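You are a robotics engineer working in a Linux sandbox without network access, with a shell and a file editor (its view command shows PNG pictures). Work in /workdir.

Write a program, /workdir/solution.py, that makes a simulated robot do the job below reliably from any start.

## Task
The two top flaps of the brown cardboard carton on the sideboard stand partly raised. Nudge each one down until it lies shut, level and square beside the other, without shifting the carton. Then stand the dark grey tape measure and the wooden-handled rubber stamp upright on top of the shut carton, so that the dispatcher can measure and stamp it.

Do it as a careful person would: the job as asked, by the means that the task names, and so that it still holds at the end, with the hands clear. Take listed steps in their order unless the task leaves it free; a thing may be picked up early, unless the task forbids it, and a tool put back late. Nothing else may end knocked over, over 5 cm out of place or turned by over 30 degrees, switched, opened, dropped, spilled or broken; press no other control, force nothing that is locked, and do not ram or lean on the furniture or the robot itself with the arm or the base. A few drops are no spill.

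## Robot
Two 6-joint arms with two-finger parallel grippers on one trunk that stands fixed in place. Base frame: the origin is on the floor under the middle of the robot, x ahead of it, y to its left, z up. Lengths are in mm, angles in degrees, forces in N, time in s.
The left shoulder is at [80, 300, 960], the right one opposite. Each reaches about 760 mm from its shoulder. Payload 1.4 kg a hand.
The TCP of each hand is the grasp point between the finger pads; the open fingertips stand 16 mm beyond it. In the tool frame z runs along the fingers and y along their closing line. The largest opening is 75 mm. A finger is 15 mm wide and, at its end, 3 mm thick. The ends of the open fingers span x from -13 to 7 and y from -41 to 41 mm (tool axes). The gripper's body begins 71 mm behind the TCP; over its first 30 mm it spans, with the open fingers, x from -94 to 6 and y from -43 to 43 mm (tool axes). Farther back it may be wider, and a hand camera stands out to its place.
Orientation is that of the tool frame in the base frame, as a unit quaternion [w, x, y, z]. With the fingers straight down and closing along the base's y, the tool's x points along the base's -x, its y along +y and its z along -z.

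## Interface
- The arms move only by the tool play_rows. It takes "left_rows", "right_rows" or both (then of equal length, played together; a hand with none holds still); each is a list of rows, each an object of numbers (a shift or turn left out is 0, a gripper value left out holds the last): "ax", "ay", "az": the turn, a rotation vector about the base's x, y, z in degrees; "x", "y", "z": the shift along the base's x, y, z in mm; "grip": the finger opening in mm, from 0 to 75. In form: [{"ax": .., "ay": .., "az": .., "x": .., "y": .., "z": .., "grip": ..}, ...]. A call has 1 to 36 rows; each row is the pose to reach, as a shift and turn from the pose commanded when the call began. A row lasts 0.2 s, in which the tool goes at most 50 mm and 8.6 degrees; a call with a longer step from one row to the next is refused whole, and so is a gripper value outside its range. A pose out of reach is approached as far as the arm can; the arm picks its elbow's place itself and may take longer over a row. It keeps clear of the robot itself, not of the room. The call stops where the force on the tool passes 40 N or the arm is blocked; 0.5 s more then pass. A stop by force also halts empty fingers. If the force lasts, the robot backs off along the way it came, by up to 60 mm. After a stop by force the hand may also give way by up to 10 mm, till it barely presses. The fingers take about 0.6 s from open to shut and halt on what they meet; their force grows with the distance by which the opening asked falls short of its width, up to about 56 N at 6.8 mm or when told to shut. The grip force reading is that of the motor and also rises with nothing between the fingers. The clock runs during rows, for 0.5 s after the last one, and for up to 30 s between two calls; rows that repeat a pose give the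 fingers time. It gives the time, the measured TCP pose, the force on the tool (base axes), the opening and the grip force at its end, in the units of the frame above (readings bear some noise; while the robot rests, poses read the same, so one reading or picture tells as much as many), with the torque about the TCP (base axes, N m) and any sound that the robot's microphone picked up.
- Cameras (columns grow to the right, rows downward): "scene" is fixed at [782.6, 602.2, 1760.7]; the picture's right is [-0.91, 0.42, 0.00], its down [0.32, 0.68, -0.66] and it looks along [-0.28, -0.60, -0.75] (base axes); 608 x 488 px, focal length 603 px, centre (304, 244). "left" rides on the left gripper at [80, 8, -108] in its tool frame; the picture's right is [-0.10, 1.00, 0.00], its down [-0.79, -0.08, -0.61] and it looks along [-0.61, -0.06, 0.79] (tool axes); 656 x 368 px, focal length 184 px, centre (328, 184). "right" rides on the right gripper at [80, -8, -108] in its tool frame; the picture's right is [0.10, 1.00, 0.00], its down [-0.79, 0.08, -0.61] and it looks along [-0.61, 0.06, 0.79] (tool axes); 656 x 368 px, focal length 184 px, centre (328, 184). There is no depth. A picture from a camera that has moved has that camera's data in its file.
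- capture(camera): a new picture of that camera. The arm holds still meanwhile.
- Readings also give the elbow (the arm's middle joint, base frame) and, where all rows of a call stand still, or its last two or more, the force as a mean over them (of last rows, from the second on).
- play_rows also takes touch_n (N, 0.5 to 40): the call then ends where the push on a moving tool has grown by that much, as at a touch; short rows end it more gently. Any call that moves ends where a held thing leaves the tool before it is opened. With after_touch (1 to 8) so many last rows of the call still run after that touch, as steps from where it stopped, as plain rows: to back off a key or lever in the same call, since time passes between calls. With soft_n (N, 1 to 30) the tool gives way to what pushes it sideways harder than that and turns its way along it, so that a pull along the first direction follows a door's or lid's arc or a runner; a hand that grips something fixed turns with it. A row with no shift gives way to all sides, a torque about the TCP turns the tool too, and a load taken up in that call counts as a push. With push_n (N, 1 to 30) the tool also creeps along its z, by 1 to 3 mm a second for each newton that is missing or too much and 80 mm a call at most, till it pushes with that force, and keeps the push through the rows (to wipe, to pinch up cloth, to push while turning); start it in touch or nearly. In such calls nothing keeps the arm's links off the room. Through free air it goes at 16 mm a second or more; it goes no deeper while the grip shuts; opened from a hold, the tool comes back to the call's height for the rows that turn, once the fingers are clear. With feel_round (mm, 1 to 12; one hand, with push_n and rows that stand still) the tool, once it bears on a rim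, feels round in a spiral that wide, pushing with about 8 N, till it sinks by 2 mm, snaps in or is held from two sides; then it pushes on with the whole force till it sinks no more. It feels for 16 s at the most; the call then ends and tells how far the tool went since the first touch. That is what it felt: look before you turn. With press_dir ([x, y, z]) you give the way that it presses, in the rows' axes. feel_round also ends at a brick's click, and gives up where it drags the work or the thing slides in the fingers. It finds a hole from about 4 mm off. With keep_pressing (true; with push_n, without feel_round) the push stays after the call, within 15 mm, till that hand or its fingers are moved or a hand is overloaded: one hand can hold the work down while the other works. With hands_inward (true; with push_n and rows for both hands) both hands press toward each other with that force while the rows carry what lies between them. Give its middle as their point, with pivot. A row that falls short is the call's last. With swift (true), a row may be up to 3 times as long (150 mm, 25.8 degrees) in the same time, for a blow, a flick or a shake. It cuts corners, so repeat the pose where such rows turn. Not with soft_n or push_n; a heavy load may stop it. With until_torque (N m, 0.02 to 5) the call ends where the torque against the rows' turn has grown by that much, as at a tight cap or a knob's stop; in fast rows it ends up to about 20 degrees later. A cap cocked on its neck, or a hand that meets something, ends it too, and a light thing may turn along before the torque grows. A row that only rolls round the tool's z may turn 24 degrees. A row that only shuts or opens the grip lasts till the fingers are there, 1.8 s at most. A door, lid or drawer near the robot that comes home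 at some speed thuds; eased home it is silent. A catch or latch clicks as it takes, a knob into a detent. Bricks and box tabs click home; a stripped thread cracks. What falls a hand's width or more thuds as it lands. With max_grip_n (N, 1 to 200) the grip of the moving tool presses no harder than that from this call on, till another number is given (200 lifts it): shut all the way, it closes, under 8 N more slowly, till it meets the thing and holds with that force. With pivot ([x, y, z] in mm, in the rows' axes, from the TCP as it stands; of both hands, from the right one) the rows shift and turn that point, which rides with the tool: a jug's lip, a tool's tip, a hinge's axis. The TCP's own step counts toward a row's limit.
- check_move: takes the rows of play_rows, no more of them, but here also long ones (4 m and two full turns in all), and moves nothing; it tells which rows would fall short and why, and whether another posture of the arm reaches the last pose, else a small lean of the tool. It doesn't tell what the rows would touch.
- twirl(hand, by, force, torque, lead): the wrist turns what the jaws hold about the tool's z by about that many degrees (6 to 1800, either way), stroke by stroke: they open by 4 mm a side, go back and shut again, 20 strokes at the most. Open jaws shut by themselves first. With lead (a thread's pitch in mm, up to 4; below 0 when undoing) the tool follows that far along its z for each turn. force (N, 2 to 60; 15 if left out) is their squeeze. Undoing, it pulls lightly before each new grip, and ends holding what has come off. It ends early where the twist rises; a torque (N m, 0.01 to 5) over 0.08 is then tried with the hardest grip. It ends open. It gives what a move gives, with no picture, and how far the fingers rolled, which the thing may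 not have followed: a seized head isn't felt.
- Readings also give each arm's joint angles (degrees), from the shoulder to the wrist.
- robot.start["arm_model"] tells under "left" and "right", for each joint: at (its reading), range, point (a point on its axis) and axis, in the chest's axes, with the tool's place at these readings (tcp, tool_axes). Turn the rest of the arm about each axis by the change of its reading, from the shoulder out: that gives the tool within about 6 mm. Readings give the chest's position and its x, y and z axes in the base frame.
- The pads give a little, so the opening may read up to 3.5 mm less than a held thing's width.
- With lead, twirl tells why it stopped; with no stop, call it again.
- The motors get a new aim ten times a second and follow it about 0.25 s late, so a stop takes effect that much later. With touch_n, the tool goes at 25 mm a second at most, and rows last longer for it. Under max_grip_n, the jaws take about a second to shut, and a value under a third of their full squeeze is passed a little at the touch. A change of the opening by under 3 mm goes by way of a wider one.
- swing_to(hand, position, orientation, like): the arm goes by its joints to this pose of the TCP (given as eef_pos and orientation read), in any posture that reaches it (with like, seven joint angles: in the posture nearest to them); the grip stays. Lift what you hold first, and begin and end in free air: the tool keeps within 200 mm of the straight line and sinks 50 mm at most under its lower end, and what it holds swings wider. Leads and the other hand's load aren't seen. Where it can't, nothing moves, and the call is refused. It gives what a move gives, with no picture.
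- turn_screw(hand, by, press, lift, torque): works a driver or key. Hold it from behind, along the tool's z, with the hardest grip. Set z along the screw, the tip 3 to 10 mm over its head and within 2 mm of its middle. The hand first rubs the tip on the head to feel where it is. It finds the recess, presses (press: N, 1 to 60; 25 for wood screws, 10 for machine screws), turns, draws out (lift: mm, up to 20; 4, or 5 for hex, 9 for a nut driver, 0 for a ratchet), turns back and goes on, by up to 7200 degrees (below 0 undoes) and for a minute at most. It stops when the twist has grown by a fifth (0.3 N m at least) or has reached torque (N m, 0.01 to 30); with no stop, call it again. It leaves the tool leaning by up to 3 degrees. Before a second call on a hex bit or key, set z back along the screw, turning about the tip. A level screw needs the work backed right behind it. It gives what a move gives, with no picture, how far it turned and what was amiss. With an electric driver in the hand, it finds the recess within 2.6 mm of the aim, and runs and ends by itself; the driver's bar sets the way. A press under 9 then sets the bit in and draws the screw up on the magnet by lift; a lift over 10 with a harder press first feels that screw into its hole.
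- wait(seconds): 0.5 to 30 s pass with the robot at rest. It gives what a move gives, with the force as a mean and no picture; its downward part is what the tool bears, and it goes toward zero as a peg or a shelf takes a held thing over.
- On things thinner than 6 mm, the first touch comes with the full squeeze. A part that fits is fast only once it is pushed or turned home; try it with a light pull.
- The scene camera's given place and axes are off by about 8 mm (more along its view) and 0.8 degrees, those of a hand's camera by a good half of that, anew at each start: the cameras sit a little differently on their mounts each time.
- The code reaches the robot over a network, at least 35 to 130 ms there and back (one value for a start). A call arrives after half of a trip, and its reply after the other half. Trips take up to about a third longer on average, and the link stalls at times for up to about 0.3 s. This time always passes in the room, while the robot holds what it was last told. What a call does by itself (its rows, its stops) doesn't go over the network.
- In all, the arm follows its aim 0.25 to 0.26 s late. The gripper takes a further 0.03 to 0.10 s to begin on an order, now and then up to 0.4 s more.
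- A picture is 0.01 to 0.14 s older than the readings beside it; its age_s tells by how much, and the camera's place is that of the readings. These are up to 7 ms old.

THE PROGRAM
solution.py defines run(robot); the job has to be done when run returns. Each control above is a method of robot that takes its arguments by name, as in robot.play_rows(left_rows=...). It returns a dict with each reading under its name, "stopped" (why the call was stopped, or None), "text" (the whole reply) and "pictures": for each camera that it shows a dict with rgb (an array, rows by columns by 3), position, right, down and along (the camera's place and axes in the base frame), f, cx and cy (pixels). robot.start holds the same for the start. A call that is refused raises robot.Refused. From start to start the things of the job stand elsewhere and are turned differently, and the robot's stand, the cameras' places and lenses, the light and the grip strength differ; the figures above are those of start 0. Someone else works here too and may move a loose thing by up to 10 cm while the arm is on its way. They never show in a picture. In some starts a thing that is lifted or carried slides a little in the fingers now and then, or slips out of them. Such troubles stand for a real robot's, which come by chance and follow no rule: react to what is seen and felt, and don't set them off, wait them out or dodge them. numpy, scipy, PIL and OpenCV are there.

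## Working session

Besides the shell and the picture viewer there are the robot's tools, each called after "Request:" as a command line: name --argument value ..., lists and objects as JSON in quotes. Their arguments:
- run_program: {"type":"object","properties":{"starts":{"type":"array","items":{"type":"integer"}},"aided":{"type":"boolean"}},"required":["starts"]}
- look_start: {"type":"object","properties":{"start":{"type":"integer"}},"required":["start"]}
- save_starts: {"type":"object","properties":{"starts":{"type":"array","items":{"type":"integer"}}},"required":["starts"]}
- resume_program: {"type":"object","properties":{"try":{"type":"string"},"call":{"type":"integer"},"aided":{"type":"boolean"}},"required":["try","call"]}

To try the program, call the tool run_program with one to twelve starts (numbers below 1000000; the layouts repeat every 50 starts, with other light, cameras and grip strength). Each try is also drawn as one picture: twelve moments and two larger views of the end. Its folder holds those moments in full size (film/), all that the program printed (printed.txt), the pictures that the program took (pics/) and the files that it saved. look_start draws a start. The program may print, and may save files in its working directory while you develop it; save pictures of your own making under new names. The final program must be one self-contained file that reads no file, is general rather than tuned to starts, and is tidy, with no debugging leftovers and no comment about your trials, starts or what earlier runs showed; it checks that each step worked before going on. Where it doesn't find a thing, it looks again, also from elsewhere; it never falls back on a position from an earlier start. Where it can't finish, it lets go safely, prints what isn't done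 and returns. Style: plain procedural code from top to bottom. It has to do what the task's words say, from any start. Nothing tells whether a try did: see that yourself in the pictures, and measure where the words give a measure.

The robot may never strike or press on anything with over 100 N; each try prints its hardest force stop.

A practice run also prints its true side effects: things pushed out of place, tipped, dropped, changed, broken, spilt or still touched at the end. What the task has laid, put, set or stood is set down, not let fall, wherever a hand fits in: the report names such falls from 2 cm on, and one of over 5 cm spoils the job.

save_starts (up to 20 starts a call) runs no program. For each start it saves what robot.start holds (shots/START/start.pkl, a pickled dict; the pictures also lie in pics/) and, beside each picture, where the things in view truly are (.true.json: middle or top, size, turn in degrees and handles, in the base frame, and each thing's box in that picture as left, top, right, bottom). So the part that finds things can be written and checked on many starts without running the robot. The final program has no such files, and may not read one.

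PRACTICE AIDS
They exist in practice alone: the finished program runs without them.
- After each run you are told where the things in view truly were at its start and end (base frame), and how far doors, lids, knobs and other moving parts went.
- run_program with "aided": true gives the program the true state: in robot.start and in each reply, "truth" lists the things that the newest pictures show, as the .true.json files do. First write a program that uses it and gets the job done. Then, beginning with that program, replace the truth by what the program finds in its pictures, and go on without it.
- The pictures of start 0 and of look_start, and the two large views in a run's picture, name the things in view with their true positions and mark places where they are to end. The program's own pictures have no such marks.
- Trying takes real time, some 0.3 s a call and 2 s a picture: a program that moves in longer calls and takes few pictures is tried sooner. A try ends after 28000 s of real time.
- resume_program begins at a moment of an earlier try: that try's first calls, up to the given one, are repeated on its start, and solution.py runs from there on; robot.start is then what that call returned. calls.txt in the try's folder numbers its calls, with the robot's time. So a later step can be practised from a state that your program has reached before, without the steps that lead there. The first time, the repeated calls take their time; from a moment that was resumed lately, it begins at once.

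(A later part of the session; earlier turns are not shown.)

```bash
cd /workdir; ls; wc -l src/*.py; cat src/a_geom.py
```

```text
dev
pics
runs
shots
solution.py
src
start0
  204 src/a_geom.py
  309 src/b_vision.py
  147 src/c_motion.py
  418 src/d_job.py
 1078 total
"""Shut the carton's two flaps, then stand the tape measure and the stamp on it.

Lengths are in mm and angles in degrees, in the base frame unless stated.
A carton is [x, y, z, yaw, flap angle, flap angle]; a thing is
[x, y, z, yaw, lean about its length, lean about its width]. In both, x, y, z
is the middle of the foot.
"""
import cv2
import numpy as np
from scipy.spatial.transform import Rotation

UP = np.array([0.0, 0.0, 1.0])
TABLE = 920.0
HALF_LENGTH, HALF_WIDTH, HINGE_HEIGHT, CARTON_HEIGHT, FLAP = 140.0, 100.0, 127.5, 130.0, 99.5
TAPE, STAMP = "tape measure", "rubber stamp"

SIDE = {"left": 1.0, "right": -1.0}
UPPER_ARM, FOREARM, FOREARM_BEND, WRIST = 264.0, 252.2, 13.76, 74.0
WRIST_TO_TCP = np.array([44.0, 0.0, 166.3])
JOINT_LOW = np.array([-100.0, -60.0, 27.0, -87.0, 4.0, -116.0])
JOINT_HIGH = np.array([100.0, 110.0, 165.0, 87.0, 176.0, 116.0])
WIDE = 75.0

TILTS = np.arange(30.0, 82, 3)
GRASP_HEIGHTS = {TAPE: (45.0, 53.0), STAMP: (54.0, 59.0)}
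OPENINGS = {TAPE: (WIDE, 58.0), STAMP: (WIDE, 60.0, 48.0)}
CARTON_MATCH, THING_MATCH = 0.5, {TAPE: 0.55, STAMP: 0.4}
SHUT_ANGLE = 4.0


# ---------------------------------------------------------------- geometry

def rot(vector):
    return Rotation.from_rotvec(vector, degrees=True).as_matrix()


def rotvec(matrix):
    return Rotation.from_matrix(matrix).as_rotvec(degrees=True)


def length(vectors):
    return np.linalg.norm(vectors, axis=-1)


def wrap(angle, period=360.0):
    return (angle + period / 2) % period - period / 2


def grid(*values):
    """All combinations of the values, one flat array for each."""
    return [a.ravel() for a in np.meshgrid(*values, indexing="ij")]


def attitude(heading, tilt, roll=0.0):
    """Tool axes with the fingers tilted from straight down toward a heading."""
    angles = np.stack(np.broadcast_arrays(heading, 180.0 - tilt, roll), -1)
    return Rotation.from_euler("ZYZ", angles, degrees=True).as_matrix()


def arm_base(hand):
    return np.array([60.0, 300.0 * SIDE[hand], 960.0])


def bearing(hand, point):
    way = point - arm_base(hand)
    return np.degrees(np.arctan2(way[..., 1], way[..., 0]))


def inverse(hand, position, axes):
    """Joint angles (elbow up) for tool poses; too far a pose gives a straight elbow."""
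    wrist = position - axes @ WRIST_TO_TCP - arm_base(hand)
    swing = np.arctan2(wrist[..., 1], wrist[..., 0])
    out = np.stack([np.cos(swing), np.sin(swing), 0 * swing], -1)
    x, z = axes[..., 0] + 0 * out, axes[..., 2] + 0 * out
    pitch = np.arctan2((z * out).sum(-1), z[..., 2]) % (2 * np.pi)
    yaw = np.arcsin(np.clip((z * np.cross(UP, out)).sum(-1), -1, 1))
    x0 = out * np.cos(pitch)[..., None] - UP * np.sin(pitch)[..., None]
    roll = np.arctan2((x * np.cross(z, x0)).sum(-1), (x * x0).sum(-1))
    r = length(wrist[..., :2]) - 20 - WRIST * np.sin(pitch)
    h = wrist[..., 2] - WRIST * np.cos(pitch)
    bend = np.arccos(np.clip((r * r + h * h - UPPER_ARM ** 2 - FOREARM ** 2) / (2 * UPPER_ARM * FOREARM), -1, 1))
    lean = np.arctan2(r, h) - np.arctan2(FOREARM * np.sin(bend), UPPER_ARM + FOREARM * np.cos(bend))
    elbow = bend + np.radians(FOREARM_BEND)
    return np.degrees(np.stack([swing, lean, elbow, pitch - lean - elbow, np.pi / 2 + yaw, roll], -1))


def forward(hand, joints):
    """Tool position, tool axes, elbow and wrist for joint angles."""
    swing, lean, elbow, pitch, yaw, roll = np.moveaxis(np.radians(joints), -1, 0)
    out = np.stack([np.cos(swing), np.sin(swing), 0 * swing], -1)

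    def link(size, angle):
        return size * (out * np.sin(angle)[..., None] + UP * np.cos(angle)[..., None])

    elbow_at = arm_base(hand) + 20 * out + link(UPPER_ARM, lean)
    wrist_at = elbow_at + link(FOREARM, lean + elbow - np.radians(FOREARM_BEND))
    turn = Rotation.from_euler("ZYX", np.stack([swing, lean + elbow + pitch, np.pi / 2 - yaw], -1))
    axes = (turn * Rotation.from_rotvec(roll[..., None] * UP)).as_matrix()
    return wrist_at + link(WRIST, lean + elbow + pitch) + axes @ WRIST_TO_TCP, axes, elbow_at, wrist_at


def joint_room(joints):
    return np.minimum(joints - JOINT_LOW, JOINT_HIGH - joints).min(-1)


def hand_balls(hand, opening):
    """Spheres (x, y, z, radius; tool axes) that cover fingers, gripper and camera stalk."""
    y, side = opening / 2, SIDE[hand]
    half = np.array([(0, y + 1, 13, 4), (-3, y + 1, -5, 8), (-6, y + 3, -30, 11), (-6, y + 11, -60, 13),
                     (-45, y + 4, -62, 13), (-10, 28, -86, 18), (-45, 28, -86, 18), (-80, 28, -86, 18)])
    rest = [(-44, 0, -118, 36), (-44, 0, -166, 42), (20, 2 * side, -125, 13), (50, 5 * side, -117, 13),
            (80, 8 * side, -108, 16)]
    return np.vstack([half, half * [1, -1, 1, 1], rest])


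def arm_balls(hand, joints, balls):
    """Centres and radii of the spheres that ride on the tool, followed by those of the arm."""
    position, axes, elbow, wrist = forward(hand, joints)
    centres = position[..., None, :] + balls[:, :3] @ np.swapaxes(axes, -1, -2)
    links = [elbow + t * (wrist - elbow) for t in np.linspace(0, 1, 7)]
    links += [elbow + t * (arm_base(hand) - elbow) for t in (0.2, 0.4, 0.6)]
    knuckle, across = position - axes @ WRIST_TO_TCP, np.cross(UP, wrist - arm_base(hand))
    links.append(knuckle + 52 * np.cross((knuckle - wrist) / WRIST, across / length(across)[..., None]))
    return np.concatenate([centres, np.stack(links, -2)], -2), np.r_[balls[:, 3], [42.0] * len(links)]


def gaps(centres, radii, boxes):
    """Each sphere's distance from the sideboard's top and from boxes (middle, axes, half size)."""
    gap = np.hypot(np.maximum(280 - centres[..., 0], 0), np.maximum(centres[..., 2] - TABLE, 0))
    for middle, axes, half in boxes:
        over = abs((centres - middle) @ axes) - half
        gap = np.minimum(gap, length(np.maximum(over, 0)) + np.minimum(over.max(-1), 0))
    return gap - radii


def clearance(hand, joints, balls, boxes):
    return gaps(*arm_balls(hand, joints, balls), boxes).min(-1)


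# ---------------------------------------------------------------- shapes

CARTON_FACES = [(0, 1, 2), (6, 7, 8), (0, 6, 2), (1, 7, 3), (2, 3, 4), (8, 9, 10), (2, 3, 8)]
CARTON_EDGES = [(0, 1), (2, 3), (4, 5), (0, 2), (1, 3), (2, 4), (3, 5), (6, 7), (8, 9), (10, 11),
                (6, 8), (7, 9), (8, 10), (9, 11), (0, 6), (1, 7), (2, 8), (3, 9)]


def on_carton(carton, along, across, height):
    return np.stack(np.broadcast_arrays(along, across, height), -1) @ rot(carton[3] * UP).T + carton[:3]


def carton_corners(carton):
    """For each long side: the two ends of its foot, of its hinge and of its flap's free edge."""
    corners = []
    for side, angle in zip((1, -1), np.radians(carton[4:6])):
        for across, height in ((HALF_WIDTH, 0), (HALF_WIDTH, HINGE_HEIGHT),
                               (HALF_WIDTH - FLAP * np.cos(angle), HINGE_HEIGHT + FLAP * np.sin(angle))):
            corners += [(HALF_LENGTH, side * across, height), (-HALF_LENGTH, side * across, height)]
    return on_carton(carton, *np.transpose(corners))


def carton_boxes(carton):
    """The body and the two flaps as boxes."""
    axes, corners = rot(carton[3] * UP), carton_corners(carton)
    boxes = [(carton[:3] + UP * CARTON_HEIGHT / 2, axes, np.array([HALF_LENGTH, HALF_WIDTH, CARTON_HEIGHT / 2]))]
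    for flap, angle in ((corners[2:6], -carton[4]), (corners[8:12], carton[5])):
        boxes.append((flap.mean(0), axes @ rot([angle, 0, 0]), np.array([HALF_LENGTH, FLAP / 2, 2.0])))
    return boxes


def tape_parts():
    outline = [(32, 0), (35, 3.5), (35, 28), (33.5, 39), (30.5, 48), (24.5, 56), (16, 62), (6, 65)]
    case = [(a * x, y, z) for x, z in outline for a in (1, -1) for y in (14.3, -14.3)]
    discs = [(26 * np.cos(a), y, 32.5 + 26 * np.sin(a)) for a in np.arange(12) * np.pi / 6 for y in (15.7, -15.7)]
    return [np.array(case + discs)]


def stamp_parts():
    def turned(profile):
        return np.array([(r * np.cos(a), r * np.sin(a), z) for r, z in profile for a in np.arange(14) * np.pi / 7])

    block = [(a * x, b * y, z) for a in (1, -1) for b in (1, -1)
             for x, y, z in ((29.5, 14.5, 3), (31, 14.5, 5), (29.5, 16, 5), (31, 14.5, 16.5), (29.5, 16, 16.5),
                             (29, 14, 18.5))]
    knob = turned([(7.6, 39), (14, 54), (15.5, 62), (14, 69), (9.5, 74.5), (2, 77.5)])
    return [np.array(block), knob, turned([(8.5, 18), (7.4, 40)])]


PARTS = {TAPE: tape_parts(), STAMP: stamp_parts()}


def thing_axes(thing):
    return Rotation.from_euler("ZXY", thing[3:6], degrees=True).as_matrix()


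def thing_points(name, thing):
    return np.vstack(PARTS[name]) @ thing_axes(thing).T + thing[:3]


def thing_boxes(name, thing):
    axes = thing_axes(thing)
    return [(thing[:3] + axes @ (part.max(0) + part.min(0)) / 2, axes, np.ptp(part, axis=0) / 2)
            for part in PARTS[name]]
```

```bash
cd /workdir; cat src/b_vision.py
```

```text
# ---------------------------------------------------------------- vision

def project(view, points):
    local = (points - view["eye"]) @ view["axes"].T
    return view["centre"] + view["f"] * local[..., :2] / np.maximum(local[..., 2:], 1.0)


def depth_of(view, points):
    return (points - view["eye"]) @ view["axes"][2]


def rays(view, pixels):
    flat = (pixels - view["centre"]) / view["f"]
    return np.concatenate([flat, np.ones_like(flat[..., :1])], -1) @ view["axes"]


def sample(image, pixels):
    """Interpolated image values; zero outside the picture."""
    spots = np.clip(pixels, -9, 9999).astype(np.float32).reshape(-1, pixels.shape[-2], 2)
    values = [cv2.remap(image, spots[i:i + 30000], None, cv2.INTER_LINEAR) for i in range(0, len(spots), 30000)]
    return np.concatenate(values).reshape(pixels.shape[:-1] + image.shape[2:])


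def read_pose(reading, hand):
    w, x, y, z = reading[hand + "_orientation"]
    return np.array(reading[hand + "_eef_pos"], float), Rotation.from_quat([x, y, z, w]).as_matrix()


def free_of_robot(view, camera, reading):
    """1 where the picture shows the room and 0 where it shows an arm."""
    free = np.ones(view["rgb"].shape[:2], np.float32)
    for hand in SIDE:
        position, axes = read_pose(reading, hand)
        y = reading[hand + "_opening"] / 2
        if hand == camera:
            finger = np.array([(5, y - 2, 19), (5, y + 6, 19), (-14, y - 2, 3), (8, y + 27, -55), (8, y + 28, -70),
                               (8, y, -75), (-66, y - 2, -62)])
            body = np.array([(x, b * 50, z) for x, z in ((7, -56), (-70, -60), (7, -120)) for b in (1, -1)])
            for part in (finger, finger * [1, -1, 1], body):
                outline = cv2.convexHull(project(view, position + part @ axes.T).round().astype(np.int32))
                cv2.fillConvexPoly(free, outline, 0)
            continue
        centres, radii = arm_balls(hand, inverse(hand, position, axes), hand_balls(hand, 2 * y))
        for pixel, depth, radius in zip(project(view, centres), depth_of(view, centres), radii):
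            if depth > 100:
                cv2.circle(free, (int(pixel[0]), int(pixel[1])), int((radius + 16) * view["f"] / depth), 0, -1)
    return free


def plumb(view):
    """The small turn of a camera that makes the room's straight lines upright, level and square."""
    lines = cv2.createLineSegmentDetector().detect(cv2.cvtColor(view["rgb"], cv2.COLOR_RGB2GRAY))[0]
    turn = np.zeros(3)
    if lines is None:
        return turn
    lines = lines.reshape(-1, 2, 2)
    size = length(lines[:, 0] - lines[:, 1])
    worth = np.minimum(size, 120) / 40 * (size > 14) * (sample(view["free"], lines).min(1) > 0.99)
    normals = np.cross(rays(view, lines[:, 0]), rays(view, lines[:, 1]))
    normals /= length(normals)[:, None]
    for tolerance in (5, 4, 3, 2, 1.5, 1, 1, 0.7, 0.7, 0.7):
        turned = normals @ rot(turn).T
        direction = np.eye(3)[abs(turned).argmin(1)]
        miss, slope = np.degrees((turned * direction).sum(1)), np.cross(turned, direction)
        weighted = slope.T * worth / (1 + (miss / tolerance) ** 2) ** 2
        turn -= np.linalg.solve(weighted @ slope + np.eye(3) / 16, weighted @ miss + turn / 16)
    return turn


def turn_view(view, turn):
    view["eye"] = view["pivot"] + turn @ (view["eye"] - view["pivot"])
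    view["axes"] = view["axes"] @ turn.T


def box_depth(view, boxes, grow):
    """For each pixel, the depth at which its ray enters a box (very far where it meets none)."""
    rows, columns = view["free"].shape
    sight = rays(view, np.dstack(np.meshgrid(np.arange(0, columns, 2) + 0.5, np.arange(0, rows, 2) + 0.5)))
    depth = np.full(sight.shape[:2], 1e4)
    for middle, axes, half in boxes:
        origin, way = (view["eye"] - middle) @ axes, sight @ axes + 1e-9
        a, b = (-half - grow - origin) / way, (half + grow - origin) / way
        near, far = np.minimum(a, b).max(-1), np.maximum(a, b).min(-1)
        depth = np.where((near < far) & (near > 0), np.minimum(near, depth), depth)
    return cv2.resize(depth.astype(np.float32), (columns, rows), interpolation=cv2.INTER_NEAREST)


def make_view(camera, reading, carton):
    """A picture with its camera, and its brightness and two hues relative to the sideboard's top."""
    picture = reading["pictures"][camera]
    view = {"rgb": np.ascontiguousarray(picture["rgb"], np.uint8), "eye": np.array(picture["position"], float),
            "axes": np.array([picture["right"], picture["down"], picture["along"]], float),
            "f": picture["f"], "centre": np.array([picture["cx"], picture["cy"]]) - 0.5}
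    view["free"] = free_of_robot(view, camera, reading)
    view["pivot"] = view["eye"]
    if camera in SIDE:
        view["pivot"] = read_pose(reading, camera)[0]
        view["skew"] = rot(plumb(view))
        turn_view(view, view["skew"])
    red, green, blue = cv2.split(np.log(cv2.GaussianBlur(view["rgb"].astype(np.float32), (0, 0), 0.7) + 8))
    colour = np.dstack([(red + green + blue) / 3, red - green, green - blue])
    bare = view["free"] if carton is None else view["free"] * (box_depth(view, carton_boxes(carton), 15) > 9e3)
    pixels = project(view, np.stack(grid(np.arange(440.0, 790, 10), np.arange(-450.0, 450, 10), TABLE), -1))
    top = sample(colour, pixels)[sample(bare, pixels) > 0.99]
    if len(top) < 60:
        top = colour[view["free"] > 0][::50]
    view["colour"] = colour - np.median(top, 0)
    return view


def ramp(value, low, high):
    return np.clip((value - low) / (high - low), 0, 1)


def likeness(view, name):
    """How much each pixel looks like dark grey plastic (tape measure) or else like wood or card."""
    light, red, yellow = cv2.split(view["colour"])
    if name == TAPE:
        return ramp(-light - 2 * np.minimum(red + yellow, 0), 0.4, 0.75) * ramp(red + yellow, 0.33, 0.23)
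    return ramp(red + yellow, 0.12, 0.24) * (yellow > 0.08) * (yellow < 0.55) * (red > 0.02) * (red < 0.42)


def carton_outline(view, corners):
    """Points on the carton's visible edges, each as two corners and a share between them."""
    rows = []
    for a, b in CARTON_EDGES:
        count = int(length(corners[a] - corners[b]) / 7)
        rows += [(a, b, (k + 0.5) / count) for k in range(count)]
    a, b, share = (np.array(column) for column in zip(*rows))
    sight = corners[a] + share[:, None] * (corners[b] - corners[a]) - view["eye"]
    shown = sight @ view["axes"][2] > 20
    for origin, i, j in CARTON_FACES:
        u, v = corners[i] - corners[origin], corners[j] - corners[origin]
        normal = np.cross(u, v)
        reach = (corners[origin] - view["eye"]) @ normal / (sight @ normal + 1e-9)
        hit = view["eye"] + reach[:, None] * sight - corners[origin]
        inside = (abs(hit @ u / (u @ u) - 0.5) < 0.5) & (abs(hit @ v / (v @ v) - 0.5) < 0.5)
        shown &= ~(inside & (reach > 0) & (reach < 0.995))
    return a[shown], b[shown], share[shown]


def thing_outline(view, name, points):
    """Points round a thing's silhouette, in the same form as those of the carton."""
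    pixels = project(view, points).astype(np.float32)
    starts = np.cumsum([0] + [len(part) for part in PARTS[name]])
    hulls = [i + cv2.convexHull(pixels[i:j], returnPoints=False).ravel() for i, j in zip(starts, starts[1:])]
    rows = []
    for hull in hulls:
        after = np.roll(hull, -1)
        run = np.r_[0, np.cumsum(length(pixels[after] - pixels[hull]))]
        place = np.interp(np.arange(0, run[-1], max(1.5, run[-1] / 70)), run, np.arange(len(run)))
        for k, share in zip(place.astype(int) % len(hull), place % 1):
            spot = (pixels[hull[k]] + share * (pixels[after[k]] - pixels[hull[k]])).tolist()
            if all(other is hull or cv2.pointPolygonTest(pixels[other], spot, True) < -0.5 for other in hulls):
                rows.append((hull[k], after[k], share))
    return [np.array(column) for column in zip(*rows)] if rows else [np.zeros(0)] * 3


def fit_edges(view, model, outline, guess, spread, ranges, turn_spread, judge):
    """Draw a model's outline onto the picture's edges.

    The camera may turn a little too. judge(inside, outside) tells, from the pixels on an edge's two sides,
    how far it counts and whether it is in view. Returns the parameters, the camera's turn and how much
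    of the outline lies on edges (0 to 1).
    """
    prior = np.r_[guess, 0.0, 0.0, 0.0]
    state, stiffness = prior.copy(), np.r_[spread, [turn_spread] * 3] ** -2.0

    def points(values):
        return (model(values[:-3]) - view["pivot"]) @ rot(values[-3:]) + view["pivot"]

    def trace(values, a, b, share):
        corners = points(values)
        return project(view, corners[a] + share[:, None] * (corners[b] - corners[a]))

    for reach in ranges:
        a, b, share = outline(points(state))
        if len(a) < 10:
            return prior[:-3], np.zeros(3), 0.0
        pixels = trace(state, a, b, share)
        tangent = trace(state, a, b, share + 0.01) - pixels
        tangent = (tangent / (length(tangent)[:, None] + 1e-9))[:, None]
        normal = tangent[..., ::-1] * [1, -1]
        offsets = np.arange(-reach, reach + 0.01, 0.25)
        line = pixels[:, None] + offsets[:, None] * normal
        step = sum(sample(view["colour"], line + k * tangent + normal)
                   - sample(view["colour"], line + k * tangent - normal) for k in (-1.5, 0, 1.5))
        edge = length(step * [1, 1.5, 1.5]) / 3
        peak = np.pad(edge[:, 1:-1] * (edge[:, 1:-1] >= np.maximum(edge[:, 2:], edge[:, :-2])), ((0, 0), (1, 1)))
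        strength = peak ** 2 / (peak ** 2 + 0.07 ** 2)
        strength *= judge(line - 2 * normal, line + 2 * normal)[0]
        best = np.argmax(strength * np.exp(-0.85 * (offsets / reach) ** 2), 1)
        shown = judge(pixels - 2 * normal[:, 0], pixels + 2 * normal[:, 0])[1]
        miss, weight = offsets[best], strength[np.arange(len(best)), best] * shown
        slope = np.stack([((trace(state + e, a, b, share) - pixels) * normal[:, 0]).sum(1) / 0.1
                          for e in 0.1 * np.eye(len(state))], 1)
        change = np.zeros(len(state))
        for _ in range(6):
            weighted = slope.T * weight / (1 + ((miss - slope @ change) / (0.35 * reach)) ** 2) ** 2 / 2
            change = np.linalg.solve(weighted @ slope + np.diag(stiffness),
                                     weighted @ miss + (prior - state) * stiffness)
        state += change
    match = (weight * np.exp(-0.25 * (miss - slope @ change) ** 2)).sum() / (0.8 * shown.sum() + 0.2 * len(a))
    return state[:-3], state[-3:], match


def fit_carton(view, guess, spread, turn_spread=0.4, ranges=(12, 9, 6, 4, 3, 3)):
    def judge(inside, outside):
        shown = sample(view["free"], inside) * sample(view["free"], outside) > 0.99
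        return shown, shown

    return fit_edges(view, carton_corners, lambda corners: carton_outline(view, corners), guess, spread, ranges,
                     turn_spread, judge)


def rims(view, spots, points, shares):
    """For a convex body put at each spot: pixels on its outline, their outward normals and their weights."""
    pixels = project(view, spots[:, None] + points).astype(np.float32)
    angles = np.arange(14, dtype=np.float32) * np.pi / 7
    rim = np.take_along_axis(pixels, (pixels @ np.stack([np.cos(angles), np.sin(angles)])).argmax(1)[..., None], 1)
    side = np.roll(rim, -1, 1) - rim
    pixels = np.concatenate([rim + share * side for share in shares], 1)
    side = np.tile(side, (1, len(shares), 1))
    size = length(side) + 1e-6
    return pixels, side[..., ::-1] * [1, -1] / size[..., None], size / size.sum(1, keepdims=True)


def fit_flaps(view, carton, spread, turn_spread=0.4):
    """Fit the carton from several angles of each flap and keep the best fit."""
    best = fit_carton(view, carton, spread, turn_spread)
    for flap in (4, 5):
        for angle in (0, 12, 25, 40, 60):
            guess = np.r_[carton[:4], best[0][4:]]
            guess[flap] = angle
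            best = max(best, fit_carton(view, guess, spread, turn_spread), key=lambda fit: fit[2])
    return best


def search_carton(view, flaps, turn_spread=0.4):
    """Look for the carton all over the sideboard; gives the same as fit_edges."""
    card = (cv2.GaussianBlur(likeness(view, "carton"), (0, 0), 3) - 0.5) * view["free"]
    spots = np.stack(grid(np.arange(350.0, 830, 15), np.arange(-300.0, 301, 15), TABLE), -1)
    guesses = []
    for yaw in range(0, 180, 10):
        rim, out, weight = rims(view, spots, carton_corners(np.r_[0, 0, 0, yaw, flaps]), (0.1, 0.3, 0.5, 0.7, 0.9))
        score = ((sample(card, rim - 6 * out) - sample(card, rim + 6 * out)) * weight).sum(1)
        guesses.append((score.max(), [*spots[score.argmax()], yaw, *flaps]))
    fits = [fit_carton(view, guess, [50, 50, 6, 20, 8, 8], turn_spread, (14, 12, 9, 6, 4, 3))
            for _, guess in sorted(guesses, reverse=True)[:4]]
    return fit_flaps(view, max(fits, key=lambda fit: fit[2])[0], [50, 50, 6, 20, 10, 10], turn_spread)


def thing_maps(view, name, carton):
    """The maps by which a thing is told from its ground. Against the carton, the stamp's colour tells nothing."""
    light, red, yellow = cv2.split(view["colour"])
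    like, depth = likeness(view, name), box_depth(view, carton_boxes(carton), 4)
    level = (red + yellow) / 0.13 if name == STAMP else (-light - 1.5 * (red + yellow)) / 0.3
    vague = (depth < 9e3) * like * (name == STAMP)
    return np.dstack([like, level, vague, depth * (view["free"] > 0)]).astype(np.float32)


def judge_rim(maps, depth, inside, outside):
    """How much pairs of pixels look like the rim of a thing at that depth, and whether it would show there."""
    inner, outer = sample(maps, inside), sample(maps, outside)
    shown = (np.minimum(inner[..., 3], outer[..., 3]) > depth - 30) & (depth > 60)
    contrast = np.maximum(ramp(inner[..., 1] - outer[..., 1], 0.2, 1.2), 0.5 * outer[..., 2])
    return (0.15 + 0.85 * inner[..., 0]) * contrast * shown, shown


def fit_thing(view, name, maps, guess, spread):
    """The pose near the guess that fits the picture best, and how well (0 to 1)."""
    depth = max(depth_of(view, np.array(guess[:3]) + 35 * UP), 50)
    reach = np.clip(8 * view["f"] / depth, 4, 10)
    thing, _, match = fit_edges(view, lambda values: thing_points(name, values),
                                lambda points: thing_outline(view, name, points), guess, spread,
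                                (reach, reach, 0.7 * reach, 3, 3), 0.01,
                                lambda inside, outside: judge_rim(maps, depth, inside, outside))
    return thing, match


def search_thing(view, name, carton, spots):
    """The upright pose, near one of the spots, that fits best, and how well."""
    maps = thing_maps(view, name, carton)
    guesses = []
    for yaw in range(0, 180, 20):
        score = 0.0
        for part in PARTS[name][:2]:
            rim, out, weight = rims(view, spots, part @ rot(yaw * UP).T, (0.25, 0.75))
            depth = depth_of(view, spots + part.mean(0))[:, None]
            out *= 5 * view["f"] / np.maximum(depth, 50)[..., None]
            likely, shown = judge_rim(maps, depth, rim - out, rim + out)
            score += ((likely + 0.3 * ~shown) * weight).sum(1)
        guesses.append([*spots[score.argmax()], yaw, 0, 0])
    return max((fit_thing(view, name, maps, guess, [15, 15, 6, 25, 1, 1]) for guess in guesses),
               key=lambda fit: fit[1])


def spots_near(point, reach, step, heights=(-8.0, 0.0, 8.0)):
    offsets = np.arange(-reach, reach + 1.0, step)
    return point[:3] + np.stack(grid(offsets, offsets, heights), -1)


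def table_spots(carton):
    """Places on the sideboard, beside the carton, that an arm can reach."""
    spots = np.stack(grid(np.arange(310.0, 820, 9), np.arange(-560.0, 561, 9), TABLE), -1)
    reach = np.minimum(*(length(spots - arm_base(hand)) for hand in SIDE))
    return spots[(reach < 770) & (gaps(spots + 40 * UP, 0, carton_boxes(carton)[:1]) > 5)]
```

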